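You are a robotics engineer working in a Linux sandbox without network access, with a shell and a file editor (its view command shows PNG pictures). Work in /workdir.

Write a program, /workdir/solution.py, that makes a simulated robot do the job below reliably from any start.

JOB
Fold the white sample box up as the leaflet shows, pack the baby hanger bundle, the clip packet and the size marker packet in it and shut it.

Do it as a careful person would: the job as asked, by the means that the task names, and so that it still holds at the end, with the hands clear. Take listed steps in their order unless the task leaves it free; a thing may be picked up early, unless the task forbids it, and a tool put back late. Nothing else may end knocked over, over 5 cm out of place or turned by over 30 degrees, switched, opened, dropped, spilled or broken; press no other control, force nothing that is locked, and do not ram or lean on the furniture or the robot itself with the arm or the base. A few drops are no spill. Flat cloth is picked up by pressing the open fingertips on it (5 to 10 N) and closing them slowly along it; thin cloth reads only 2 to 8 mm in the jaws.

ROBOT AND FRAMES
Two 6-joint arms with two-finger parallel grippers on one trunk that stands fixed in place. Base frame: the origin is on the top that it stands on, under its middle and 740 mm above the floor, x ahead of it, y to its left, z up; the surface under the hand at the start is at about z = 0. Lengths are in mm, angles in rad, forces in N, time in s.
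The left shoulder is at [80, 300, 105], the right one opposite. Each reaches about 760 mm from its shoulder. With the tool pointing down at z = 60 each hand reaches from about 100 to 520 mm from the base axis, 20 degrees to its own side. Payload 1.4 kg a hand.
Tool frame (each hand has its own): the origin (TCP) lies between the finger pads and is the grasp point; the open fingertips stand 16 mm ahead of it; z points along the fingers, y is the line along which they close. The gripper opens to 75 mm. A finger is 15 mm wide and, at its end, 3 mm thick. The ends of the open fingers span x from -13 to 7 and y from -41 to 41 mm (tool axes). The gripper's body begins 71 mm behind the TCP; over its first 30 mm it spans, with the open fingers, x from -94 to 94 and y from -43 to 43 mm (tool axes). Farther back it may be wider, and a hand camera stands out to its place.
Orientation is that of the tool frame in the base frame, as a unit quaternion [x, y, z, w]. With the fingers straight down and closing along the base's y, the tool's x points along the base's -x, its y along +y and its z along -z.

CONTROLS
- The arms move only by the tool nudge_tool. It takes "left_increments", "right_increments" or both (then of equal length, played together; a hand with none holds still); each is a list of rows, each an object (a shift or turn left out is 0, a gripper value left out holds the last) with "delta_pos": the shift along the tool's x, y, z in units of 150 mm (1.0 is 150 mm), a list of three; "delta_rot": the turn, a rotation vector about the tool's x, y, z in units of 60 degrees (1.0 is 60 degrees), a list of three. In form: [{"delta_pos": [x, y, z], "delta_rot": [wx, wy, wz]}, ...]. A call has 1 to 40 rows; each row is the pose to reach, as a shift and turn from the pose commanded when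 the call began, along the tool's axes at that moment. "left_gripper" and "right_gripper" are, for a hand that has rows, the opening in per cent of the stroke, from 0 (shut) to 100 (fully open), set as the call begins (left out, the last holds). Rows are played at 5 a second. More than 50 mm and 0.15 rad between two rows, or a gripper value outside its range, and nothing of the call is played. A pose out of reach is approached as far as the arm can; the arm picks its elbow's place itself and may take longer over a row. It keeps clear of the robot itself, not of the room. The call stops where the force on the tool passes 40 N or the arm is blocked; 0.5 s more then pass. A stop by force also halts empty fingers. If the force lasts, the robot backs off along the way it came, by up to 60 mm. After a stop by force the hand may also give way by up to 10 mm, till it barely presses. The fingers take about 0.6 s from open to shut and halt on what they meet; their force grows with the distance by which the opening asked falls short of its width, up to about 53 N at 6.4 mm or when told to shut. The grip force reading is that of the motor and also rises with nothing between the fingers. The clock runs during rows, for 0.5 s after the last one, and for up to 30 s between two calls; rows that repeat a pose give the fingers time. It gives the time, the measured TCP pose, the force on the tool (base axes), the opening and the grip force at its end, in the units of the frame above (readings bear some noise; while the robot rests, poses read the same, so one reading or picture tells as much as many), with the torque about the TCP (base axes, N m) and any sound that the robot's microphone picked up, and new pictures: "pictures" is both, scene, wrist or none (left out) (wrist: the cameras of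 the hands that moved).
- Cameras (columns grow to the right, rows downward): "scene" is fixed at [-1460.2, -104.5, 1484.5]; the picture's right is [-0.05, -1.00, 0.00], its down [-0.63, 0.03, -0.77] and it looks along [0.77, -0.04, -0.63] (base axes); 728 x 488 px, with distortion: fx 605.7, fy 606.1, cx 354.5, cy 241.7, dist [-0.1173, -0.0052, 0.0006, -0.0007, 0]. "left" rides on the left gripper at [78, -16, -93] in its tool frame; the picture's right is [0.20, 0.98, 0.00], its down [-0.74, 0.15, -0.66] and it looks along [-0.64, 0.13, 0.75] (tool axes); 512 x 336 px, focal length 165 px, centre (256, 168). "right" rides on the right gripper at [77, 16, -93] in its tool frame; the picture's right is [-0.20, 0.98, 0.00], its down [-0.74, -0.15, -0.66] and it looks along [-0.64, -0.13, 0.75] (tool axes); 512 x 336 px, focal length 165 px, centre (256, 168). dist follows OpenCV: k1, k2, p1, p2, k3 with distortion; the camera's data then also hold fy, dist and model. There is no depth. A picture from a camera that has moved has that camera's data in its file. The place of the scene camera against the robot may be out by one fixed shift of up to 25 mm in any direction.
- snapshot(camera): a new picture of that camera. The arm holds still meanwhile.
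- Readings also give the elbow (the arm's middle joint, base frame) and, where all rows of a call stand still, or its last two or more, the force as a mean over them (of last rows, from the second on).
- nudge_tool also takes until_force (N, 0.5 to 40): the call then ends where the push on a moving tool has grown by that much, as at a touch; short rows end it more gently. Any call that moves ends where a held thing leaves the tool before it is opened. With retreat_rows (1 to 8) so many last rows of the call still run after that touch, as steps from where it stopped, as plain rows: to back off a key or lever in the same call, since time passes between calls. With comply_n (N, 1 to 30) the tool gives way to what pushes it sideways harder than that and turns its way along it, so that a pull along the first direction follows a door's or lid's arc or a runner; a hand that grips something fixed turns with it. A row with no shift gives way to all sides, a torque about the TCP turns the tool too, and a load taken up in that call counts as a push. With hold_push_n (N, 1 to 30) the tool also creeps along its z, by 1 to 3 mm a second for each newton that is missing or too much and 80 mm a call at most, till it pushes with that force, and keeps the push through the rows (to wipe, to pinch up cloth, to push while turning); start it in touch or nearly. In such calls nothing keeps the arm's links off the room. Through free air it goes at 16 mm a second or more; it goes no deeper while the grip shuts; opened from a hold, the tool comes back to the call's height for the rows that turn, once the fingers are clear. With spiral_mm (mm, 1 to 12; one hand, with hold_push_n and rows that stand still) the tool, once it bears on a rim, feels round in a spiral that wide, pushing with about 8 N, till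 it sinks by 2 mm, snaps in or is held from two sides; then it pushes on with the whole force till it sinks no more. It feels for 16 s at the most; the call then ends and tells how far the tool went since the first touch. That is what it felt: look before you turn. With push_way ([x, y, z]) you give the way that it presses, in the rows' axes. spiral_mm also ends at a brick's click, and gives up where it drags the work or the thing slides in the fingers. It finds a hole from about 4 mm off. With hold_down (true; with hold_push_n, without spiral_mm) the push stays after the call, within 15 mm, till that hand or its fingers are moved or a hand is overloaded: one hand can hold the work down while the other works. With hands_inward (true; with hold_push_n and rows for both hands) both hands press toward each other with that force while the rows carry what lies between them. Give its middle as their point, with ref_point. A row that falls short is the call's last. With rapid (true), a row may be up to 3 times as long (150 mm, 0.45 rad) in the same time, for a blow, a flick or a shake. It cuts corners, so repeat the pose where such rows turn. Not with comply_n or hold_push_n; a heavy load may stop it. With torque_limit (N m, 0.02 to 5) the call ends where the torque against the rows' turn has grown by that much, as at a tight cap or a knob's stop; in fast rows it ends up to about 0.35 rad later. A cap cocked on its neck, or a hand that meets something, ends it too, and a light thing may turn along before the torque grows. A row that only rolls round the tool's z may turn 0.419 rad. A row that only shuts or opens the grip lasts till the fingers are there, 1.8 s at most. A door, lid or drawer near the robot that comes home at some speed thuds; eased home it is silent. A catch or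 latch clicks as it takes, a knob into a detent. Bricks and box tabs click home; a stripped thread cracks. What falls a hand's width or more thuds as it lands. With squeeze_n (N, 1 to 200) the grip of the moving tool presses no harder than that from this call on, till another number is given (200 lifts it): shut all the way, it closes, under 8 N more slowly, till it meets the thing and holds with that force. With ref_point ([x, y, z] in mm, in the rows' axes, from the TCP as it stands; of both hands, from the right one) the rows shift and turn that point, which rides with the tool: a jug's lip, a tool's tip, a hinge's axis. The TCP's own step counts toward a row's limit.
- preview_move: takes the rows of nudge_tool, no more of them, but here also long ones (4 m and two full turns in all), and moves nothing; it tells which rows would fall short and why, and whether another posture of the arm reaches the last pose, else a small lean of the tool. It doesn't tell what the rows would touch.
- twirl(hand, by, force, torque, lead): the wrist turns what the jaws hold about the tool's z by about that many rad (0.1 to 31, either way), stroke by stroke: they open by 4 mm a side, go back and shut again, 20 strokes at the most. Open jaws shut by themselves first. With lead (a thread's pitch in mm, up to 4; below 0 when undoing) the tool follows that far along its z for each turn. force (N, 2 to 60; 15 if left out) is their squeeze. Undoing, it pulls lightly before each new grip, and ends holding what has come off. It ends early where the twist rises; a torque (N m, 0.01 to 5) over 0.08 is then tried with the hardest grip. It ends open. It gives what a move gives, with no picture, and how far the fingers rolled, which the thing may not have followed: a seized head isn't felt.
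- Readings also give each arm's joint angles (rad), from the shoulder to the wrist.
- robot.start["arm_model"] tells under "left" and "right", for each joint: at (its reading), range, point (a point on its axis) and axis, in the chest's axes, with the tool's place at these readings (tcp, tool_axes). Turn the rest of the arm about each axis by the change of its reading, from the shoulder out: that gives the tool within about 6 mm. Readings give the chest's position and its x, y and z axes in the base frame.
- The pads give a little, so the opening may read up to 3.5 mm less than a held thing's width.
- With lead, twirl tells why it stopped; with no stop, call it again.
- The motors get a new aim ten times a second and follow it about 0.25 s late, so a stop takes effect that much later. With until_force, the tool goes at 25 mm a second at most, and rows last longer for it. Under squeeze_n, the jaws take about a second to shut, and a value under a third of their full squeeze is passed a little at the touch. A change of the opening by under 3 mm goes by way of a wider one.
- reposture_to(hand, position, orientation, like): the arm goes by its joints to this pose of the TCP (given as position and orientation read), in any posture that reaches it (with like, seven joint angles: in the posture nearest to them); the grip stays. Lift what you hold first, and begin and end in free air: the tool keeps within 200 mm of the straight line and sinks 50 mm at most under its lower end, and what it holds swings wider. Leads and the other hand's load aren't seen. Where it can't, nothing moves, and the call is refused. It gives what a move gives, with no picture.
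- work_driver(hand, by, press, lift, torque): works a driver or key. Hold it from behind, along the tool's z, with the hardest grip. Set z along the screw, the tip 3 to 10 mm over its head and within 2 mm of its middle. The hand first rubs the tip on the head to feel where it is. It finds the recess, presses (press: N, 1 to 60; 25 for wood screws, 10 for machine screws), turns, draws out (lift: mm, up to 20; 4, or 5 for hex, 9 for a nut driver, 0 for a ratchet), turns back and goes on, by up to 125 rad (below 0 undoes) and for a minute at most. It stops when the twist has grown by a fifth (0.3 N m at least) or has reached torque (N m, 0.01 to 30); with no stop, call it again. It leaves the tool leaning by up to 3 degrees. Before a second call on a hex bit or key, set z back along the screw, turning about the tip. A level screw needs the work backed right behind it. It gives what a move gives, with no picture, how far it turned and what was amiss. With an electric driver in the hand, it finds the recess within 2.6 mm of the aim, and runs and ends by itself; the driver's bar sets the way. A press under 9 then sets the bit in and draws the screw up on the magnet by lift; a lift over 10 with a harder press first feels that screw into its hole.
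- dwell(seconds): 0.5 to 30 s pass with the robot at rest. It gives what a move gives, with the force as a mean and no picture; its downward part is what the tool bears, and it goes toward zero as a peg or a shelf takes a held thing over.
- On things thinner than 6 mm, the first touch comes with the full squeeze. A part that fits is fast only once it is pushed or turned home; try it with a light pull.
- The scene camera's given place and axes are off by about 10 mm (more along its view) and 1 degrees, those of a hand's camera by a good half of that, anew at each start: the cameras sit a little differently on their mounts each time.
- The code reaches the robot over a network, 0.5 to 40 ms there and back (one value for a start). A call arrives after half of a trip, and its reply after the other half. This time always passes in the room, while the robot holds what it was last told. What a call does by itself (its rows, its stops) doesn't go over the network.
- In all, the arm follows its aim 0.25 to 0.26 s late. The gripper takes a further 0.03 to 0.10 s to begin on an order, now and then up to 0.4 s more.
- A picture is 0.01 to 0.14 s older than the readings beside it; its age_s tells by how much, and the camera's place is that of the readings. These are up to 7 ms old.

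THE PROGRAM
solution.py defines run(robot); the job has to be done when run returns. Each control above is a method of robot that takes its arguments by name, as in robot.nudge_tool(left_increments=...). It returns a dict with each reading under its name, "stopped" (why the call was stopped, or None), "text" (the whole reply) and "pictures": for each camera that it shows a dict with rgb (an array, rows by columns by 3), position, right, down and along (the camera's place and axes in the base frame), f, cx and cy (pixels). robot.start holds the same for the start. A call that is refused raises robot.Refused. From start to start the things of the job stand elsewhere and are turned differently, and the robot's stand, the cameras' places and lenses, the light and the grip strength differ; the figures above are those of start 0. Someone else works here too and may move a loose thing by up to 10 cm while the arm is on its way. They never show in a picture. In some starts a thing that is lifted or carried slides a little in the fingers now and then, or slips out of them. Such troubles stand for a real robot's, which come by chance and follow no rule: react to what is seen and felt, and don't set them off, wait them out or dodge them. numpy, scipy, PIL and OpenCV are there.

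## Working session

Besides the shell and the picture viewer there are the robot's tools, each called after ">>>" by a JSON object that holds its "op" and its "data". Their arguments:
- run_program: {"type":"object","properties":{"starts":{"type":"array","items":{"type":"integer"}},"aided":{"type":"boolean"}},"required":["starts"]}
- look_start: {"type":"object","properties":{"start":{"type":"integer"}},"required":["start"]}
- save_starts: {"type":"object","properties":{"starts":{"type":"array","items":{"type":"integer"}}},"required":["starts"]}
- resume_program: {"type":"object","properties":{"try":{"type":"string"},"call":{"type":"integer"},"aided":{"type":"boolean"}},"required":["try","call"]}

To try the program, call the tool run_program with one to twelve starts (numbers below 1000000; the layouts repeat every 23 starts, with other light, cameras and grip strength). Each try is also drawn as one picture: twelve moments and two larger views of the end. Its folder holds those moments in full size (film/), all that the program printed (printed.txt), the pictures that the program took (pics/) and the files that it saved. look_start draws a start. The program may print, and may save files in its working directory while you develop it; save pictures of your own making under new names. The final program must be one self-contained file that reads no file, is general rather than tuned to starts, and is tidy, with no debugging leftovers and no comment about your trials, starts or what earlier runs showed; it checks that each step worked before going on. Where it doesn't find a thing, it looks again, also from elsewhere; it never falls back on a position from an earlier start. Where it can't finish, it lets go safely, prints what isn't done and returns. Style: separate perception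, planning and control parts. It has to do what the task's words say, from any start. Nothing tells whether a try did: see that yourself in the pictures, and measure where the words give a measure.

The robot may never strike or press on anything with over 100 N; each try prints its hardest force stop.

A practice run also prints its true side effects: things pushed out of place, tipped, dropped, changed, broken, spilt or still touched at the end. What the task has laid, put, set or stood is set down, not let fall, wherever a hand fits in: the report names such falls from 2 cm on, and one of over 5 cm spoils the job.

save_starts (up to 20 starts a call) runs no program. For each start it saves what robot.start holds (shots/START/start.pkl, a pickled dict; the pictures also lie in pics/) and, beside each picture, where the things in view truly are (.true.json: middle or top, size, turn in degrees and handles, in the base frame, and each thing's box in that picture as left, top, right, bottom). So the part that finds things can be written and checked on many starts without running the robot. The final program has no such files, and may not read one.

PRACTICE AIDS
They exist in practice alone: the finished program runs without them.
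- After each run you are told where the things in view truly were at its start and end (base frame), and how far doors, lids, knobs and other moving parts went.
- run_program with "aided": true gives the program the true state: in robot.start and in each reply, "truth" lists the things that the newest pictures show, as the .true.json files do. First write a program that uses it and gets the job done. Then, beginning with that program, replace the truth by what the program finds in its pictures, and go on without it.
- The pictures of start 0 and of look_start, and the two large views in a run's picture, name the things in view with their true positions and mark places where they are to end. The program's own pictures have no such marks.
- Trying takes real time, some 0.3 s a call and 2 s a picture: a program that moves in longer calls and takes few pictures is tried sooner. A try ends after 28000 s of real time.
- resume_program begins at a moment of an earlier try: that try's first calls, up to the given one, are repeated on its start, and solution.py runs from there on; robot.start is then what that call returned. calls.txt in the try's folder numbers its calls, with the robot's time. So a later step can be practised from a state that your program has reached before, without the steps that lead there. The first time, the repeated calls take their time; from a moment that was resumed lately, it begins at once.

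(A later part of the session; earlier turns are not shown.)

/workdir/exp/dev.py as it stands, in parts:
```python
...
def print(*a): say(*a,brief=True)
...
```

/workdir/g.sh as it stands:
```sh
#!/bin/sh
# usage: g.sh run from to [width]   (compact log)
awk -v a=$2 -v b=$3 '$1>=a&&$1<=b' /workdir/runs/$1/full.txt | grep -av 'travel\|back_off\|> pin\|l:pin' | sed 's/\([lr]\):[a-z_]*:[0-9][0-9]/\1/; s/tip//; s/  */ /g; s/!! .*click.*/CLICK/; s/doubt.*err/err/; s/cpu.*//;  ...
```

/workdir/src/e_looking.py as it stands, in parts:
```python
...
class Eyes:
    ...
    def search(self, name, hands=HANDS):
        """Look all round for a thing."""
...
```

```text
truly, at the start (base frame, mm): white sample box middle [295.0, -389.0, 2.0], turned 64.0 degrees; baby hanger bundle middle [161.0, 82.0, 8.0], turned 67.0 degrees; white sample box inside top [294.0, -388.0, 3.0], turned 64.0 degrees; clip packet middle [262.0, 243.0, 9.0], turned -54.0 degrees; size marker packet middle [612.0, -472.0, 9.0], turned 32.0 degrees; white sample box right side middle [356.0, -262.0, 2.0], turned to 0.0 degrees (shut 90.0, open 0.0); white sample box right front ear middle [462.0, -313.0, 2.0], turned to -0.0 degrees (shut 90.0, open 0.0); white sample box front wall middle [404.0, -441.0, 2.0], turned to -0.0 degrees (shut 90.0, open 0.0); white sample box wall top middle [434.0, -455.0, 2.0], turned to -0.0 degrees (shut 90.0, open 0.0); leaflet middle [517.0, -117.0, 133.0], turned -30.0 degrees; white sample box right back ear middle [250.0, -211.0, 2.0], turned to 0.0 degrees (shut 90.0, open 0.0); white sample box inner wall middle [462.0, -469.0, 2.0], turned to -0.0 degrees (shut 90.0, open 0.0); white sample box back wall middle [186.0, -336.0, 2.0], turned to -0.0 degrees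 (shut 90.0, open 0.0); white sample box left side middle [235.0, -516.0, 2.0], turned to 0.0 degrees (shut 90.0, open 0.0); white sample box left front ear middle [341.0, -566.0, 2.0], turned to -0.0 degrees (shut 90.0, open 0.0); white sample box right lid wing middle [135.0, -168.0, 2.0], turned to 0.0 degrees (shut 90.0, open 0.0)
truly, at the end (base frame, mm): white sample box middle [280.0, -338.0, 2.0], turned 19.0 degrees; white sample box inside top [279.0, -336.0, 3.0], turned 19.0 degrees; clip packet middle [340.0, -346.0, 12.0], turned -72.0 degrees; size marker packet middle [232.0, -379.0, 12.0], turned -71.0 degrees; white sample box left lid wing middle [179.0, -370.0, 43.0], turned to 92.6 degrees (shut 90.0, open 0.0); white sample box left side middle [174.0, -374.0, 31.0], turned to 89.1 degrees (shut 90.0, open 0.0); white sample box wall top middle [309.0, -421.0, 60.0], turned to 80.8 degrees (shut 90.0, open 0.0); white sample box lid flap middle [306.0, -413.0, 47.0], turned to 90.5 degrees (shut 90.0, open 0.0); white sample box front wall middle [310.0, -425.0, 31.0], turned to 89.6 degrees (shut 90.0, open 0.0); white sample box lid middle [277.0, -331.0, 65.0], turned to 88.5 degrees (shut 90.0, open 0.0); white sample box back wall middle [250.0, -250.0, 31.0], turned to 87.6 degrees (shut 90.0, open 0.0); white sample box right lid wing middle [381.0, -301.0, 43.0], turned to 88.1 degrees (shut 90.0, open 0.0); white sample box right side middle [386.0, -301.0, 31.0], turned to 89.3 degrees (shut 90.0, open 0.0)
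truly, parts that move: white sample box right side turns from 90 (shut) to 0 (open) degrees: 0 at the start, 0 to 148.7 on the way, 89.3 at the end; white sample box right front ear turns from 90 (shut) to 0 (open) degrees: -0 at the start, -30.3 to 149 on the way, 89.6 at the end; white sample box front wall turns from 90 (shut) to 0 (open) degrees: -0 at the start, -0.2 to 90.5 on the way, 89.6 at the end; white sample box wall top turns from 90 (shut) to 0 (open) degrees: -0 at the start, -1.2 to 88.2 on the way, 80.8 at the end; white sample box right back ear turns from 90 (shut) to 0 (open) degrees: 0 at the start, -30.7 to 151.7 on the way, 89.4 at the end; white sample box inner wall turns from 90 (shut) to 0 (open) degrees: -0 at the start, -0 to 126.5 on the way, 98.4 at the end; white sample box back wall turns from 90 (shut) to 0 (open) degrees: -0 at the start, -4 to 90.5 on the way, 87.6 at the end; white sample box left side turns from 90 (shut) to 0 (open) degrees: 0 at the start, 0 to 148.3 on the way, 89.1 at the end
803   !! right hand out of reach, approached as far as the arm can: row 1 (row 1: joint 4 at its end (1 is at the shoulder); short
804   !! right hand out of reach, approached as far as the arm can: row 1 (row 1: joint 4 at its end (1 is at the shoulder); short
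1018 END {'rs': 89, 'rfe': 90, 'fw': 90, 'wt': 81, 'rbe': 89, 'iw': 98, 'bw': 88, 'ls': 89, 'lfe': 90, 'rlw': 88, 'l': 88, 't': 90
1018 sim 1750 real 2206 cpu 167 mem 261

start 84: the program ran to its end; ended at 2084 s after 1243 calls; force stops 1, the hardest at 40 N; side effects: none; picture: runs/073_start84/film.png
truly, at the start (base frame, mm): white sample box middle [250.0, -364.0, 2.0], turned 30.0 degrees; baby hanger bundle middle [192.0, 119.0, 8.0], turned -97.0 degrees; white sample box inside top [249.0, -363.0, 3.0], turned 30.0 degrees; clip packet middle [436.0, 196.0, 9.0], turned -116.0 degrees; size marker packet middle [452.0, -606.0, 9.0], turned 115.0 degrees; white sample box right side middle [371.0, -293.0, 2.0], turned to 0.0 degrees (shut 90.0, open 0.0); white sample box right front ear middle [430.0, -395.0, 2.0], turned to -0.0 degrees (shut 90.0, open 0.0); white sample box right back ear middle [311.0, -192.0, 2.0], turned to 0.0 degrees (shut 90.0, open 0.0); white sample box front wall middle [311.0, -469.0, 2.0], turned to -0.0 degrees (shut 90.0, open 0.0); white sample box back wall middle [188.0, -260.0, 2.0], turned to -0.0 degrees (shut 90.0, open 0.0); white sample box wall top middle [327.0, -496.0, 2.0], turned to -0.0 degrees (shut 90.0, open 0.0); leaflet middle [592.0, -124.0, 133.0], turned -46.0 degrees; white sample box inner wall middle [343.0, -524.0, 2.0], turned to -0.0 degrees (shut 90.0, open 0.0); white sample box right lid wing middle [240.0, -92.0, 2.0], turned to 0.0 degrees (shut 90.0, open 0.0); white sample box lid middle [130.0, -161.0, 2.0], turned to 0.0 degrees (shut 90.0, open 0.0); white sample box left side middle [128.0, -436.0, 2.0], turned to 0.0 degrees (shut 90.0, open 0.0)
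truly, at the end (base frame, mm): white sample box middle [313.0, -293.0, 2.0], turned 21.0 degrees; clip packet middle [374.0, -303.0, 12.0], turned 112.0 degrees; size marker packet middle [271.0, -337.0, 12.0], turned 112.0 degrees; white sample box left side middle [209.0, -334.0, 31.0], turned to 89.4 degrees (shut 90.0, open 0.0); white sample box left lid wing middle [212.0, -329.0, 39.0], turned to 89.8 degrees (shut 90.0, open 0.0); white sample box wall top middle [345.0, -375.0, 60.0], turned to 81.3 degrees (shut 90.0, open 0.0); white sample box front wall middle [346.0, -378.0, 31.0], turned to 89.6 degrees (shut 90.0, open 0.0); white sample box lid flap middle [342.0, -367.0, 39.0], turned to 88.8 degrees (shut 90.0, open 0.0); white sample box lid middle [310.0, -286.0, 62.0], turned to 90.9 degrees (shut 90.0, open 0.0); white sample box back wall middle [279.0, -206.0, 31.0], turned to 87.7 degrees (shut 90.0, open 0.0); white sample box right side middle [417.0, -252.0, 31.0], turned to 89.4 degrees (shut 90.0, open 0.0)
truly, parts that move: white sample box right side turns from 90 (shut) to 0 (open) degrees: 0 at the start, 0 to 148.8 on the way, 89.4 at the end; white sample box right front ear turns from 90 (shut) to 0 (open) degrees: -0 at the start, -30.8 to 146.8 on the way, 89.6 at the end; white sample box right back ear turns from 90 (shut) to 0 (open) degrees: 0 at the start, -31.2 to 151.4 on the way, 89.5 at the end; white sample box front wall turns from 90 (shut) to 0 (open) degrees: -0 at the start, -0.2 to 90.5 on the way, 89.6 at the end; white sample box back wall turns from 90 (shut) to 0 (open) degrees: -0 at the start, -3.3 to 90.5 on the way, 87.7 at the end; white sample box wall top turns from 90 (shut) to 0 (open) degrees: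 -0 at the start, -1.3 to 83.3 on the way, 81.3 at the end; white sample box inner wall turns from 90 (shut) to 0 (open) degrees: -0 at the start, -0 to 124.8 on the way, 97.9 at the end; white sample box right lid wing turns from 90 (shut) to 0 (open) degrees: 0 at the start, 0 to 155.5 on the way, 88.2 at the end
1149 trying again, as the box is not where it was
1159 trying again, as the box is not where it was
1243 END {'rs': 89, 'rfe': 90, 'rbe': 90, 'fw': 90, 'bw': 88, 'wt': 81, 'iw': 98, 'rlw': 88, 'l': 91, 'ls': 89, 't': 89, 'llw': 90
1243 sim 2084 real 2536 cpu 189 mem 263

start 86: the program ran to its end; ended at 1750 s after 985 calls; force stops 0; side effects: none; picture: runs/073_start86/film.png
truly, at the start (base frame, mm): white sample box middle [255.0, -413.0, 2.0], turned 56.0 degrees; baby hanger bundle middle [251.0, 11.0, 8.0], turned 47.0 degrees; white sample box inside top [254.0, -412.0, 3.0], turned 56.0 degrees; clip packet middle [391.0, 124.0, 9.0], turned -124.0 degrees; size marker packet middle [578.0, -511.0, 9.0], turned 41.0 degrees; white sample box left front ear middle [274.0, -596.0, 2.0], turned to -0.0 degrees (shut 90.0, open 0.0); white sample box left side middle [176.0, -530.0, 2.0], turned to 0.0 degrees (shut 90.0, open 0.0); white sample box left back ear middle [79.0, -464.0, 2.0], turned to 0.0 degrees (shut 90.0, open 0.0); white sample box front wall middle [355.0, -481.0, 2.0], turned to -0.0 degrees (shut 90.0, open 0.0); white sample box wall top middle [382.0, -499.0, 2.0], turned to -0.0 degrees (shut 90.0, open 0.0); white sample box inner wall middle [409.0, -517.0, 2.0], turned to -0.0 degrees (shut 90.0, open 0.0); white sample box back wall middle [155.0, -346.0, 2.0], turned to -0.0 degrees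 (shut 90.0, open 0.0); white sample box left lid wing middle [-16.0, -387.0, 2.0], turned to 0.0 degrees (shut 90.0, open 0.0); white sample box right front ear middle [431.0, -363.0, 2.0], turned to -0.0 degrees (shut 90.0, open 0.0); white sample box right side middle [334.0, -297.0, 2.0], turned to 0.0 degrees (shut 90.0, open 0.0); white sample box lid middle [59.0, -281.0, 2.0], turned to 0.0 degrees (shut 90.0, open 0.0)
truly, at the end (base frame, mm): clip packet middle [346.0, -310.0, 12.0], turned -64.0 degrees; size marker packet middle [242.0, -366.0, 12.0], turned 114.0 degrees; white sample box left side middle [181.0, -364.0, 31.0], turned to 89.3 degrees (shut 90.0, open 0.0); white sample box wall top middle [320.0, -395.0, 60.0], turned to 76.8 degrees (shut 90.0, open 0.0); white sample box front wall middle [321.0, -398.0, 31.0], turned to 89.7 degrees (shut 90.0, open 0.0); white sample box lid middle [278.0, -309.0, 62.0], turned to 90.5 degrees (shut 90.0, open 0.0); white sample box back wall middle [241.0, -232.0, 31.0], turned to 87.7 degrees (shut 90.0, open 0.0); white sample box right side middle [382.0, -266.0, 31.0], turned to 89.3 degrees (shut 90.0, open 0.0)
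truly, parts that move: white sample box left front ear turns from 90 (shut) to 0 (open) degrees: -0 at the start, -27.2 to 148.6 on the way, 89.6 at the end; white sample box left side turns from 90 (shut) to 0 (open) degrees: 0 at the start, 0 to 147.4 on the way, 89.3 at the end; white sample box left back ear turns from 90 (shut) to 0 (open) degrees: 0 at the start, -27.5 to 150.2 on the way, 89.5 at the end; white sample box front wall turns from 90 (shut) to 0 (open) degrees: -0 at the start, -0.3 to 90.6 on the way, 89.7 at the end; white sample box wall top turns from 90 (shut) to 0 (open) degrees: -0 at the start, -2.2 to 79.6 on the way, 76.8 at the end; white sample box inner wall turns from 90 (shut) to 0 (open) degrees: -0 at the start, -0.1 to 126.8 on the way, 102.3 at the end; white sample box back wall turns from 90 (shut) to 0 (open) degrees: -0 at the start, -3.5 to 90.5 on the way, 87.7 at the end; white sample box left lid wing turns from 90 (shut) to 0 (open) degrees: 0 at the start, 0 to 155.2 on the way, 88.2 at the end
985 END {'lfe': 90, 'ls': 89, 'lbe': 90, 'fw': 90, 'wt': 77, 'iw': 102, 'bw': 88, 'llw': 88, 'rfe': 90, 'rs': 89, 'l': 90, 'rbe': 
985 sim 1750 real 2216 cpu 181 mem 265

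start 90: the program ran to its end; ended at 1830 s after 1067 calls; force stops 2, the hardest at 40 N; side effects: none; picture: runs/073_start90/film.png
truly, at the start (base frame, mm): white sample box middle [300.0, -313.0, 2.0], turned 43.0 degrees; baby hanger bundle middle [110.0, 155.0, 8.0], turned 38.0 degrees; white sample box inside top [299.0, -312.0, 3.0], turned 43.0 degrees; clip packet middle [301.0, 288.0, 9.0], turned 57.0 degrees; size marker packet middle [507.0, -499.0, 9.0], turned 155.0 degrees; white sample box right side middle [403.0, -217.0, 2.0], turned to 0.0 degrees (shut 90.0, open 0.0); white sample box right front ear middle [483.0, -304.0, 2.0], turned to -0.0 degrees (shut 90.0, open 0.0); white sample box front wall middle [382.0, -402.0, 2.0], turned to -0.0 degrees (shut 90.0, open 0.0); white sample box wall top middle [404.0, -425.0, 2.0], turned to -0.0 degrees (shut 90.0, open 0.0); white sample box inner wall middle [426.0, -449.0, 2.0], turned to -0.0 degrees (shut 90.0, open 0.0); white sample box right back ear middle [323.0, -131.0, 2.0], turned to 0.0 degrees (shut 90.0, open 0.0); white sample box back wall middle [218.0, -225.0, 2.0], turned to -0.0 degrees (shut 90.0, open 0.0); leaflet middle [530.0, -84.0, 133.0], turned -47.0 degrees; white sample box left side middle [197.0, -409.0, 2.0], turned to 0.0 degrees (shut 90.0, open 0.0); white sample box left front ear middle [277.0, -495.0, 2.0], turned to -0.0 degrees (shut 90.0, open 0.0); white sample box left back ear middle [117.0, -323.0, 2.0], turned to 0.0 degrees (shut 90.0, open 0.0)
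truly, at the end (base frame, mm): baby hanger bundle middle [110.0, 155.0, 8.0], turned 38.0 degrees; white sample box inside top [300.0, -328.0, 3.0], turned 20.0 degrees; clip packet middle [301.0, 288.0, 9.0], turned 57.0 degrees; size marker packet middle [265.0, 77.0, 9.0], turned -152.0 degrees; white sample box left side middle [196.0, -368.0, 31.0], turned to 89.6 degrees (shut 90.0, open 0.0); white sample box left lid wing middle [199.0, -362.0, 34.0], turned to 90.4 degrees (shut 90.0, open 0.0); white sample box wall top middle [331.0, -412.0, 60.0], turned to 80.5 degrees (shut 90.0, open 0.0); white sample box front wall middle [332.0, -416.0, 31.0], turned to 89.6 degrees (shut 90.0, open 0.0); white sample box inner wall middle [330.0, -409.0, 32.0], turned to 98.7 degrees (shut 90.0, open 0.0); white sample box lid middle [298.0, -323.0, 57.0], turned to 93.8 degrees (shut 90.0, open 0.0); white sample box back wall middle [269.0, -242.0, 31.0], turned to 87.9 degrees (shut 90.0, open 0.0); white sample box right side middle [405.0, -291.0, 31.0], turned to 89.9 degrees (shut 90.0, open 0.0)
truly, parts that move: white sample box right side turns from 90 (shut) to 0 (open) degrees: 0 at the start, 0 to 150.1 on the way, 89.9 at the end; white sample box right front ear turns from 90 (shut) to 0 (open) degrees: -0 at the start, -36.4 to 149.2 on the way, 89.6 at the end; white sample box front wall turns from 90 (shut) to 0 (open) degrees: -0 at the start, -0.2 to 90.5 on the way, 89.6 at the end; white sample box wall top turns from 90 (shut) to 0 (open) degrees: -0 at the start, -0.4 to 81.8 on the way, 80.5 at the end; white sample box inner wall turns from 90 (shut) to 0 (open) degrees: -0 at the start, -0 to 124.6 on the way, 98.7 at the end; white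 sample box right back ear turns from 90 (shut) to 0 (open) degrees: 0 at the start, -36.8 to 150.5 on the way, 89.5 at the end; white sample box back wall turns from 90 (shut) to 0 (open) degrees: -0 at the start, -6 to 90.4 on the way, 87.9 at the end; white sample box left side turns from 90 (shut) to 0 (open) degrees: 0 at the start, 0 to 146.5 on the way, 89.6 at the end
969 trying again, as a move fell short
971 FAIL step 11 Failure('8 tries did not do it')
1067 END {'rs': 90, 'rfe': 90, 'fw': 90, 'wt': 80, 'iw': 99, 'rbe': 90, 'bw': 88, 'ls': 90, 'lfe': 90, 'lbe': 90, 'rlw': 88, 'l': 
1067 sim 1830 real 2302 cpu 208 mem 275
```

```bash
cd /workdir; n=$(grep -a "== 8" runs/073_start73/full.txt | cut -d' ' -f1); grep -a "> stroke left lid\|> slide\|> bend_wing" runs/073_start73/full.txt | awk -v a=$n '$1>=a' | tr '\n' ';'; m=$(grep -a "> stroke left lid" runs/073_start73/full.txt | head -1| cut -d' ' -f1); ./g.sh 073_start73 $((m-3)) $((m+95)) 120 | cut -c1-100
```

```text
568  > slide (700 -85 50);629  > bend_wing right lid wing;645  > bend_wing right lid wing;661  > stroke left lid wing;711  > stroke left lid wing;748  > stroke left lid wing;798  > stroke left lid wing;835  > stroke left lid wing;885  > stroke left lid wing;935  > stroke left lid wing;985  > stroke left lid wing;658 read [658] agree 0.93/108 err(1.8 1.1 0.8) wt78+12 iw101-12 
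661 read [658, 661] agree 0.92/299 err(1.5 0.6 0.7) wt78+12 iw101-12 
661 > stroke left lid wing
661 choice 0.5 S(0, 0, 1)
665 r27 [-141 255 22] e[2 2 -1]1d F[1 -2 1] g62.1 
666 r28 [-137 251 3] e[0 -2 4]1d F[1 0 6] g62.1 
667 r11 [-138 251 2] e[-1 -2 0]1d F[1 -1 18] g62.1 
668 r11 [-138 251 2] e[-1 -2 0]0d F[2 2 19] g62.1 
669 r11 [-138 251 1] e[-1 -2 0]0d F[1 2 20] g62.1 
670 r11 [-138 251 0] e[-1 -2 0]0d F[1 1 18] g62.0 
671 r11 [-138 251 0] e[-2 -2 0]0d F[2 2 20] g62.0 
672 r11 [-138 251 0] e[-2 -2 0]0d F[1 1 20] g62.0 
673 r34 [-134 251 -1] e[-3 -2 0]0d F[-4 -1 19] g57.9 (704 -86 51)
674 r38 [-122 252 11] e[6 -2 -3]2d F[1 -1 24] g39.3 
675 r49 [-124 252 13] e[4 -1 -1]1d F[3 -1 12] g40.2 
676 r51 [-123 255 18] e[0 1 -2]1d F[-1 1 -3] g40.7 
677 r52 [-145 258 28] e[-5 4 2]2d F[1 0 -3] g75.1 (705 -85 51)
678 r54 [-145 256 25] e[-2 2 -1]1d F[2 4 -1] g75.1 
679 r27 [-143 255 25] e[0 1 -2]0d F[2 4 -2] g62.1 
680 r28 [-138 253 3] e[-1 -1 4]0d F[0 0 8] g62.1 
681 r11 [-139 253 2] e[-2 -1 0]0d F[0 -1 17] g62.1 
682 r11 [-139 253 1] e[-2 -2 0]0d F[1 2 20] g62.1 
683 r11 [-139 253 1] e[-3 -2 0]1d F[2 2 19] g62.3 
684 r11 [-139 253 1] e[-3 -2 0]0d F[2 2 19] g62.3 
685 r11 [-140 253 0] e[-3 -1 0]1d F[1 1 18] g62.3 
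686 r11 [-140 253 0] e[-3 -2 0]1d F[2 1 20] g62.3 
687 r34 [-135 252 0] e[-4 -2 0]1d F[-5 -3 20] g56.4 
688 r38 [-123 252 11] e[5 -1 -3]2d F[1 -1 24] g39.3 (704 -86 51)
689 r49 [-125 252 13] e[3 -1 -1]1d F[3 -1 12] g40.1 
690 r51 [-126 254 17] e[-3 0 -3]0d F[-1 1 -2] g40.1 
691 r52 [-146 257 28] e[-6 2 1]2d F[2 -1 -3] g75.1 (706 -85 51)
692 r54 [-146 257 26] e[-2 2 -1]1d F[2 4 -1] g75.1 
693 r27 [-143 256 26] e[0 1 -1]0d F[3 3 -1] g62.2 
694 r28 [-138 253 3] e[-1 -2 4]0d F[1 -1 7] g62.2 
695 r11 [-140 253 2] e[-2 -2 1]0d F[1 0 18] g62.2 
696 r11 [-140 253 2] e[-2 -2 1]1d F[2 1 20] g62.2 
697 r11 [-140 253 1] e[-2 -2 0]1d F[2 2 19] g62.3 
698 r11 [-140 253 1] e[-3 -2 0]1d F[1 2 19] g62.3 
699 r11 [-140 253 0] e[-3 -2 0]1d F[2 2 20] g62.3 
700 r11 [-140 253 0] e[-3 -2 0]1d F[2 3 20] g62.3 
701 r34 [-135 252 0] e[-4 -2 0]1d F[-4 -1 19] g56.0 (705 -85 51)
702 r38 [-123 253 11] e[5 -1 -3]2d F[1 0 24] g39.8 
703 r49 [-125 253 13] e[4 -1 -1]1d F[2 1 11] g40.3 
704 r51 [-124 255 18] e[-1 1 -2]1d F[-1 1 -4] g40.6 
705 r52 [-149 256 27] e[-4 3 0]2d F[3 0 -2] g74.6 (706 -85 50)
706 r54 [-151 255 25] e[-2 3 -2]1d F[2 3 -2] g74.6 
708 read [708] agree 0.81/130 err(0.7 0.1 0.7) wt78+12 iw102-12 llw0+3 
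711 read [708, 711] agree 0.85/338 err(2.1 1.0 1.0) wt78+12 iw102-12 
711 > stroke left lid wing
711 choice 0.5 S(0, 0, 1)
715 r27 [-143 250 24] e[0 -3 -1]1d F[0 -5 0] g62.5 
716 r28 [-138 252 3] e[0 0 4]1d F[2 -1 7] g62.5 
717 r11 [-139 252 2] e[-1 0 0]0d F[1 -1 16] g62.4 
718 r11 [-139 252 2] e[-1 0 1]1d F[2 3 18] g62.4 
719 r11 [-139 253 1] e[-2 0 0]1d F[1 2 20] g62.4 
720 r11 [-139 252 1] e[-2 0 0]1d F[2 2 19] g62.4 
721 r11 [-139 252 0] e[-2 0 0]1d F[2 2 18] g62.5 
722 r11 [-139 252 0] e[-2 0 0]0d F[1 2 18] g62.5 
723 r34 [-138 252 0] e[-5 -1 0]1d F[-3 1 18] g61.4 
724 r38 [-124 254 12] e[5 0 -2]2d F[1 0 24] g43.5 
726 r49 [-120 255 13] e[4 0 -1]1d F[2 1 10] g40.1 (706 -86 51)
727 r52 [-141 257 30] e[-6 2 4]2d F[0 0 -2] g75.0 
728 r54 [-141 258 26] e[-3 3 0]1d F[3 4 -2] g75.0 
729 r27 [-138 258 27] e[0 3 0]1d F[3 3 -2] g70.0 
730 r28 [-136 255 2] e[-1 0 4]1d F[0 -2 8] g69.9 
731 r11 [-137 255 2] e[-2 0 0]1d F[1 0 16] g70.0 
732 r11 [-138 255 1] e[-2 0 0]1d F[1 2 19] g70.1 
733 r11 [-138 255 1] e[-2 0 0]1d F[2 1 18] g70.1 
734 r11 [-138 255 0] e[-2 0 0]1d F[2 2 18] g70.1 
735 r11 [-138 255 0] e[-2 0 0]1d F[2 2 18] g70.1 
736 r11 [-138 255 -1] e[-2 0 0]1d F[2 1 18] g70.1 
737 r34 [-132 255 0] e[-6 0 0]1d F[-6 -3 19] g61.1 
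738 r38 [-116 254 10] e[7 0 -3]3d F[2 -2 22] g34.0 (705 -87 51)
739 r42 [-109 254 14] e[4 -1 -2]2d F[3 2 20] g31.8 (706 -87 51)
740 r49 [-111 255 17] e[3 0 1]1d F[0 3 6] g31.8 
741 r51 [-111 256 23] e[0 1 1]1d F[-1 1 -3] g32.2 
742 r52 [-130 257 43] e[-4 2 6]1d F[2 0 -2] g74.8 
743 r54 [-140 257 72] e[-3 3 1]1d F[2 3 -2] g74.8 
745 read [745] agree 0.85/130 err(1.0 0.4 -0.2) wt78+12 iw102-12 llw0+3 rlw90-4 rbe85+3 
748 read [745, 748] agree 0.83/309 err(3.1 1.1 -0.0) wt78+12 iw102-12 rlw90-4 
748 > stroke left lid wing
748 choice 0.5 S(0, 0, 1)
752 r27 [-139 255 25] e[0 0 0]0d F[1 -1 2] g62.3 
753 r28 [-133 253 3] e[-1 -2 4]1d F[1 0 8] g62.3 
754 r11 [-135 253 2] e[-2 -2 1]1d F[0 -1 17] g62.2 
755 r11 [-135 253 2] e[-3 -2 0]1d F[2 1 19] g62.2 
756 r11 [-135 253 1] e[-3 -2 1]1d F[1 2 20] g62.2 
```

```bash
cd /workdir; sed -n '/^def work_place/,/^# Planning: folding\|^PRESS/p' src/c_planning.py | head -68; cat > v/t.py <<'E'
import glob,re,numpy as np
for F in sorted(glob.glob('/workdir/runs/07[23]_*')):
    box=None;name=None;n=0;out=[];last=None
    for l in open(F+'/full.txt',errors='ignore'):
        m=re.search(r'g[0-9.]+ \((-?\d+) (-?\d+) (-?\d+)\)',l)
        if m: box=[int(x) for x in m.groups()]
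        if '> stroke' in l: name=''.join(w[0] for w in l.split('stroke')[1].split())
        if 'r:level' in l:
            n+=1;last=[int(x) for x in re.search(r'tip\[(.*?)\]',l).group(1).split()]
        elif n:
            if name in('ls','llw','rs'):
                a=np.radians(box[2]+43);x=last[0]+np.sign(last[0])*34
                out.append('%s%d:%d'%(name,box[1]+x*np.sin(a)+last[1]*np.cos(a),n))
            n=0
    print(F[-11:],' '.join(out[:12]))
E
python3 v/t.py
```

```text
def work_place(along, across, yaw):
    """A place in the strip of table that runs out from the trunk, past the right arm."""
    return turn(Z, -43) @ flat_pose(along, across, yaw + 43)


def base_room(points):
    """How far the raised ones among some points of the box stay from the right arm's base."""
    return np.min(sphere_distance(points, base_spheres('right')), where=points[:, 2] > 12, initial=1e3)


def box_room(world, box, place, without=()):
    points = apply(place, outline_points(box.shape(), 20.0))
    return min(world.ground_room(points, without), base_room(points))


def lifting_cost(world, box, name):
    """How hard it is to lift a side where the box lies."""
    swept = np.vstack([apply(box.place, outline_points(box.folded({name: angle}).shape())) for angle in (20, 45, 70, 100, 130)])
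    return stroke_choice(box, name).best(world)[0] + max(0.0, 20 - base_room(swept))


def choose_place(world, box, wanted, actions, without=()):
    """Where the box should lie for some actions: where it lies if that will do, else near the wanted place."""
    choices = actions(box.moved(wanted))

    def cost(place):
        motion, room = place @ inverse(wanted), box_room(world, box, place, without)
        return sum(choice.best(world, motion, alone=True)[0] for choice in choices) + max(0.0, 25 - room) / 5

    steps = [shift(x=20), shift(x=-20), shift(y=25), shift(y=-25), turn(Z, 7), turn(Z, -7)]
    best, least = wanted, cost(wanted)
    for _ in range(6):
        if least < 1.0:
            break
        costs = [cost(best @ step) + 0.3 for step in steps]
        if min(costs) >= least:
            break
        best, least = best @ steps[np.argmin(costs)], min(costs) - 0.3
    return box.place if cost(box.place) < least + 1.0 else best


def box_route(world, box, goal, without=()):
    """Places along which the box can slide to a goal without meeting anything, bent aside if need be."""
    start, routes = box.place, []
    turning = wrap(yaw_of(goal) - yaw_of(start))
    shares = np.linspace(0, 1, int(max(gap(start, goal)[0] / 50, abs(turning) / 12)) + 3)
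    enough = min(12.0, box_room(world, box, start, without), box_room(world, box, goal, without))
    for change in [turning] + [turning - 360 * np.sign(turning)] * int(abs(turning) > 120):
        for bend in (0, -20, 20, -40, 40, -60, 60):
            middles = (start[:3, 3] + shares[:, None] * (goal - start)[:3, 3]
                       + np.minimum(1, 2 * np.sin(np.pi * shares))[:, None] * work_place(0, bend, 0)[:3, 3])
            route = [flat_pose(*middle[:2], yaw_of(start) + change * share) for middle, share in zip(middles, shares)]
            room = min(box_room(world, box, place, without) for place in route)
            routes.append((max(0.0, enough - room) + abs(bend) / 20 + abs(change) / 100, route))
    return min(routes, key=lambda each: each[0])[1][1:]


# ======================================================================================
# Planning: how the hand meets the box
# ======================================================================================

PALM = np.array([-90.0, 0.0, -71.0])
PRESS = 20.0
072_start47 rs93:2 rs93:2 rs97:2 ls-282:6 ls-286:6 llw-278:6 llw-283:6
072_start48 ls-225:2 ls-224:2 ls-228:2 rs96:2 rs98:2 rs98:2 rs92:2 rs96:2 llw-267:2 llw-271:2
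072_start49 ls-201:2 ls-204:2 rs99:2 rs99:2 rs105:2 llw-279:6 llw-283:6
072_start50 
072_start51 ls-309:2 ls-312:2 rs50:2 rs54:1 llw-278:2 llw-282:2
072_start54 rs79:2 rs80:2 ls-272:6 ls-269:6 ls-271:6 ls-273:6 ls-272:6 llw-276:6 llw-280:6
072_start57 ls-236:2 ls-236:2 ls-240:2 rs90:2 rs92:2 rs91:2 rs94:2 llw-305:6 llw-308:6
072_start60 ls-292:2 ls-291:2 ls-296:2 rs73:2 rs75:1 rs76:2 llw-305:1 llw-302:1 llw-305:2
072_start62 ls-306:6 ls-307:6 rs92:2 rs90:2 rs94:2 llw-267:1 llw-271:2
072_start64 ls-161:2 ls-162:2 ls-165:2 ls-162:2 rs105:2 rs104:2 rs106:3 llw-274:6 llw-273:6 llw-274:6 llw-275:6 llw-279:6
072_start65 ls-239:2 ls-242:2 rs117:1 rs117:2 llw-279:6 llw-283:6
072_start66 rs92:1 rs93:2 rs93:2 rs94:2 ls-268:1 ls-269:1 llw-273:2 llw-277:2
073_start69 ls-331:6 ls-333:6 rs93:1 rs94:2 llw-270:2 llw-275:2
073_start71 ls-225:2 ls-225:2 ls-229:2 rs97:2 rs96:2 rs99:2 llw-277:1 llw-283:2
073_start73 ls-281:6 ls-284:6 rs96:1 rs97:2 llw-275:6 llw-276:6 llw-276:6 llw-270:6 llw-275:6 llw-273:6 llw-274:6 llw-274:6
073_start75 ls76:1 ls75:2 ls81:1 ls82:1 ls82:2 rs98:2 rs101:1 rs99:2 llw-277:6 llw-276:1 llw-279:6
073_start76 rs57:2 rs61:2 rs63:1 ls-295:2 ls-295:2
073_start78 rs164:1 rs163:2 rs161:1 rs162:2 rs165:2 ls-262:2 ls-263:2 ls-265:2 llw-273:1 llw-274:2
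073_start79 rs24:2 rs27:2 rs25:2 ls-283:2 ls-289:1 llw-266:2 llw-271:2
073_start81 ls-184:2 ls-187:2 rs93:2 rs97:2 llw-274:6 llw-274:6 llw-274:6 llw-277:6
073_start82 ls-249:2 ls-250:2 ls-253:2 rs99:2 rs100:2 rs103:2 llw-279:2 llw-284:2
073_start84 rs60:2 rs56:2 rs64:2 rs62:2 ls-263:2 ls-264:2 llw-274:6 llw-274:6 llw-274:6 llw-275:6 llw-275:6 llw-275:6
073_start86 ls-310:2 ls-309:2 ls-312:2 rs91:2 rs96:2 llw-275:1 llw-273:2
073_start90 rs147:2 rs151:2 ls-271:2 ls-270:2 ls-274:1 ls-272:6 llw-274:1 llw-272:6 llw-273:6 llw-274:6 llw-276:6 llw-279:6
```

```bash
cd /workdir; n=$(grep -a "== 6" runs/073_start76/full.txt | cut -d' ' -f1); awk -v a=$n '$1>=a-4' runs/073_start76/full.txt | cut -c1-150 | head -48; echo; n=$(grep -a "== 11" runs/073_start90/full.txt | cut -d' ' -f1); awk -v a=$n '$1>=a&&$1<=971' runs/073_start90/full.txt | grep -a "> tr\|> dr\|choice\|check\|trying\|!!\|transfer:" | cut -c1-190 | head -60
```

```text
387    read [381, 384, 387] agree 0.70/303 doubt x0.6 y0.7 w0.1 fw1.6 iw2.9 err(0.7 -0.8 -0.4) fw42+4 wt2+6 iw66-9 cpu1.6
388   r:travel:2114 tip[59 28 92] e[0 0 0]1d F[-4 4 -2] g74.9 
390    read [381, 384, 387, 390] agree 0.76/457 doubt x0.5 y0.6 w0.1 fw1.0 iw2.0 err(0.7 -0.6 -0.3) wt1+7 iw66-4 cpu2.5
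390 == 6 roll the inner wall over t675
390  > roll_inner_wall
390    choice 0.3 Style(along=0, lean=0, flip=0)
391   r:travel:2114 tip[-2 -231 102] e[-1 -49 5]12d F[1 9 -5] g49.8 
392   !! right hand out of reach, approached as far as the arm can: row 1 (row 1: joint 4 at its end (1 is at the shoulder); short by 6.0 mm and 0.0 r
393   r:travel:2114 tip[0 -236 110] e[0 -54 12]14d F[0 0 0] g49.8 (528 -103 55)
394   !! right hand out of reach, approached as far as the arm can: row 1 (row 1: joint 4 at its end (1 is at the shoulder); short by 5.0 mm and 0.0 r
394 trying again, as the right hand does not get to where it is sent
394  > back_off right
396    read [396] agree 0.94/134 doubt x0.9 y2.2 w0.2 fw1.7 iw3.2 err(0.4 -4.0 -0.2) wt1+7 iw66-3 cpu0.4
397   r:travel:2114 tip[52 -104 126] e[0 0 -3]1d F[2 -5 2] g74.9 
399    read [396, 399] agree 0.92/255 doubt x0.6 y0.8 w0.1 fw0.7 iw2.0 err(1.5 -2.7 -0.2) fw42-3 wt1+7 cpu0.7
399  > roll_inner_wall
399    choice 0.7 ((85, 240), 35)
399  > pin
400   l:lift_off:2370 tip[83 268 41] e[-4 -7 -4]0d F[-1 0 -2] g0.2 
401   l:travel:2114 tip[88 233 33] e[1 -4 0]0d F[4 7 -1] g0.2 
402   l:pin:2386 tip[85 234 10] e[-5 -7 15]2d F[-1 -1 8] g0.2 (532 -105 55)
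403   l:pin:2387 tip[86 235 11] e[0 0 0]0d F[1 1 3] g0.2 
404   l:pin:2387 tip[86 235 10] e[0 0 0]0d F[1 2 3] g0.2 
405   l:pin:2387 tip[85 235 10] e[0 0 0]0d F[1 2 3] g0.2 
406   l:pin:2387 tip[86 234 11] e[0 0 0]0d F[2 2 4] g0.2 
407   l:pin:2387 tip[85 234 11] e[0 0 0]0d F[1 0 3] g0.2 
408   l:pin:2387 tip[85 235 10] e[0 0 0]0d F[2 2 3] g0.2 
409   l:pin:2387 tip[86 234 10] e[0 0 0]0d F[1 1 2] g0.2 
410   l:pin:2387 tip[85 235 10] e[0 0 0]0d F[1 1 4] g0.2 
411   l:pin:2387 tip[85 234 10] e[0 0 0]0d F[0 1 4] g0.2 
411 trying again, as a hand is stopped again and again
411  > back_off right
413    read [413] agree 0.88/127 doubt x0.9 y1.3 w0.2 fw2.5 iw3.3 err(0.5 -0.9 -0.2) fw42-4 wt1+7 cpu0.4
414   r:travel:2114 tip[-84 -99 143] e[-2 0 -1]1d F[-2 -5 2] g74.9 
416    read [413, 416] agree 0.87/268 doubt x0.7 y0.8 w0.1 fw0.9 iw2.0 err(0.5 -0.9 -0.3) wt1+7 iw66-5 cpu0.7
416  > roll_inner_wall
416    choice 2.4 ((85, 240), 35)
416  > pin
417   l:pin:2387 tip[87 238 6] e[1 -1 3]1d F[2 1 14] g0.2 
417    choice 0.7 Style(along=0, lean=10, flip=1)
417 trying again, as the right hand cannot reach where it is needed
417  > back_off right
419    read [419] agree 0.86/139 doubt x1.1 y1.1 w0.2 fw1.1 iw2.1 err(-0.0 -1.8 -0.5) wt1+7 iw66-7 cpu0.3
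420   r:travel:2114 tip[-49 21 104] e[0 2 -1]1d F[-4 -3 1] g74.9 
422    read [419, 422] agree 0.86/284 doubt x0.7 y0.7 w0.1 fw0.8 iw1.9 err(-0.1 -0.8 -0.2) wt1+7 iw66-6 lfe82-3 cpu0.6
422  > roll_inner_wall
422    choice 1.0 Style(along=0, lean=10, flip=0)
423   r:travel:2114 tip[-2 -228 96] e[-1 -45 -2]11d F[0 11 -5] g49.8 

915  > drag left baby hanger bundle
918    check baby hanger bundle (-35 182 39) err(0.5 2.0 0.4)
918    choice 4.5 (np.float64(2.0775957627289685), array([ 85.9, 172.9,   8. ]), array([ 37.6, -46.8,  -0. ]), 5, 95)
919   !! left hand out of reach, approached as far as the arm can: row 13 (row 13: the arm would meet the robot's body; short by 7.0 mm and 0.157 rad)
920 trying again, as a move fell short
922  > drag left baby hanger bundle
925    check baby hanger bundle (-34 181 38) err(-0.2 1.1 -0.5)
925    choice 4.2 (np.float64(2.200592670101088), array([ 86.2, 171.9,   8. ]), array([ 36.9, -47.3,  -0. ]), 5, -60)
926   !! left hand out of reach, approached as far as the arm can: row 21 (row 21: the arm would meet the robot's body; short by 13.0 mm and 0.052 rad)
927 trying again, as a move fell short
929  > drag left baby hanger bundle
932    check baby hanger bundle (-35 182 38) err(0.1 2.3 -0.5)
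932    choice 4.6 (np.float64(2.1363319363250026), array([ 85.7, 173.1,   8. ]), array([ 36.9, -47.3,  -0. ]), 5, 95)
933   !! left hand out of reach, approached as far as the arm can: row 23 (row 23: the arm would meet the robot's body; short by 5.0 mm and 0.087 rad)
934 trying again, as a move fell short
936  > drag left baby hanger bundle
939    check baby hanger bundle (-34 183 39) err(1.0 1.6 0.4)
939    choice 4.4 (np.float64(2.0329963384237475), array([ 86.6, 172.9,   8. ]), array([ 37.6, -46.8,  -0. ]), 5, 95)
940   !! left hand out of reach, approached as far as the arm can: row 8 (row 8: the arm would meet the robot's body; short by 11.0 mm and 0.07 rad)
941 trying again, as a move fell short
943  > drag left baby hanger bundle
946    check baby hanger bundle (-35 182 39) err(0.1 2.3 0.4)
946    choice 4.5 (np.float64(2.1062988440602726), array([ 85.5, 172.9,   8. ]), array([ 37.6, -46.8,  -0. ]), 5, 95)
947   !! left hand out of reach, approached as far as the arm can: row 8 (row 8: the arm would meet the robot's body; short by 9.0 mm and 0.052 rad)
948 trying again, as a move fell short
950  > drag left baby hanger bundle
953    check baby hanger bundle (-33 182 39) err(0.7 0.3 0.4)
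953    choice 4.0 (np.float64(2.0873969878113927), array([ 87.2, 171.8,   8. ]), array([ 37.6, -46.8,  -0. ]), 5, -60)
954   !! left hand out of reach, approached as far as the arm can: row 20 (row 20: the arm would meet the robot's body; short by 16.0 mm and 0.087 rad)
955 trying again, as a move fell short
957  > drag left baby hanger bundle
960    check baby hanger bundle (-34 182 38) err(0.0 1.4 -0.7)
960    choice 4.5 (np.float64(2.1700804036260717), array([ 86.2, 172.4,   8. ]), array([ 36.7, -47.4,  -0. ]), 5, 95)
961   !! left hand out of reach, approached as far as the arm can: row 23 (row 23: the arm would meet the robot's body; short by 7.0 mm and 0.14 rad)
962 trying again, as a move fell short
964  > drag left baby hanger bundle
967    check baby hanger bundle (-34 182 39) err(0.8 1.5 0.2)
967    choice 4.4 (np.float64(2.0571703757519586), array([ 86.5, 172.8,   8. ]), array([ 37.5, -46.9,  -0. ]), 5, 95)
968   !! left hand out of reach, approached as far as the arm can: row 8 (row 8: the arm would meet the robot's body; short by 10.0 mm and 0.07 rad)
969 trying again, as a move fell short
```

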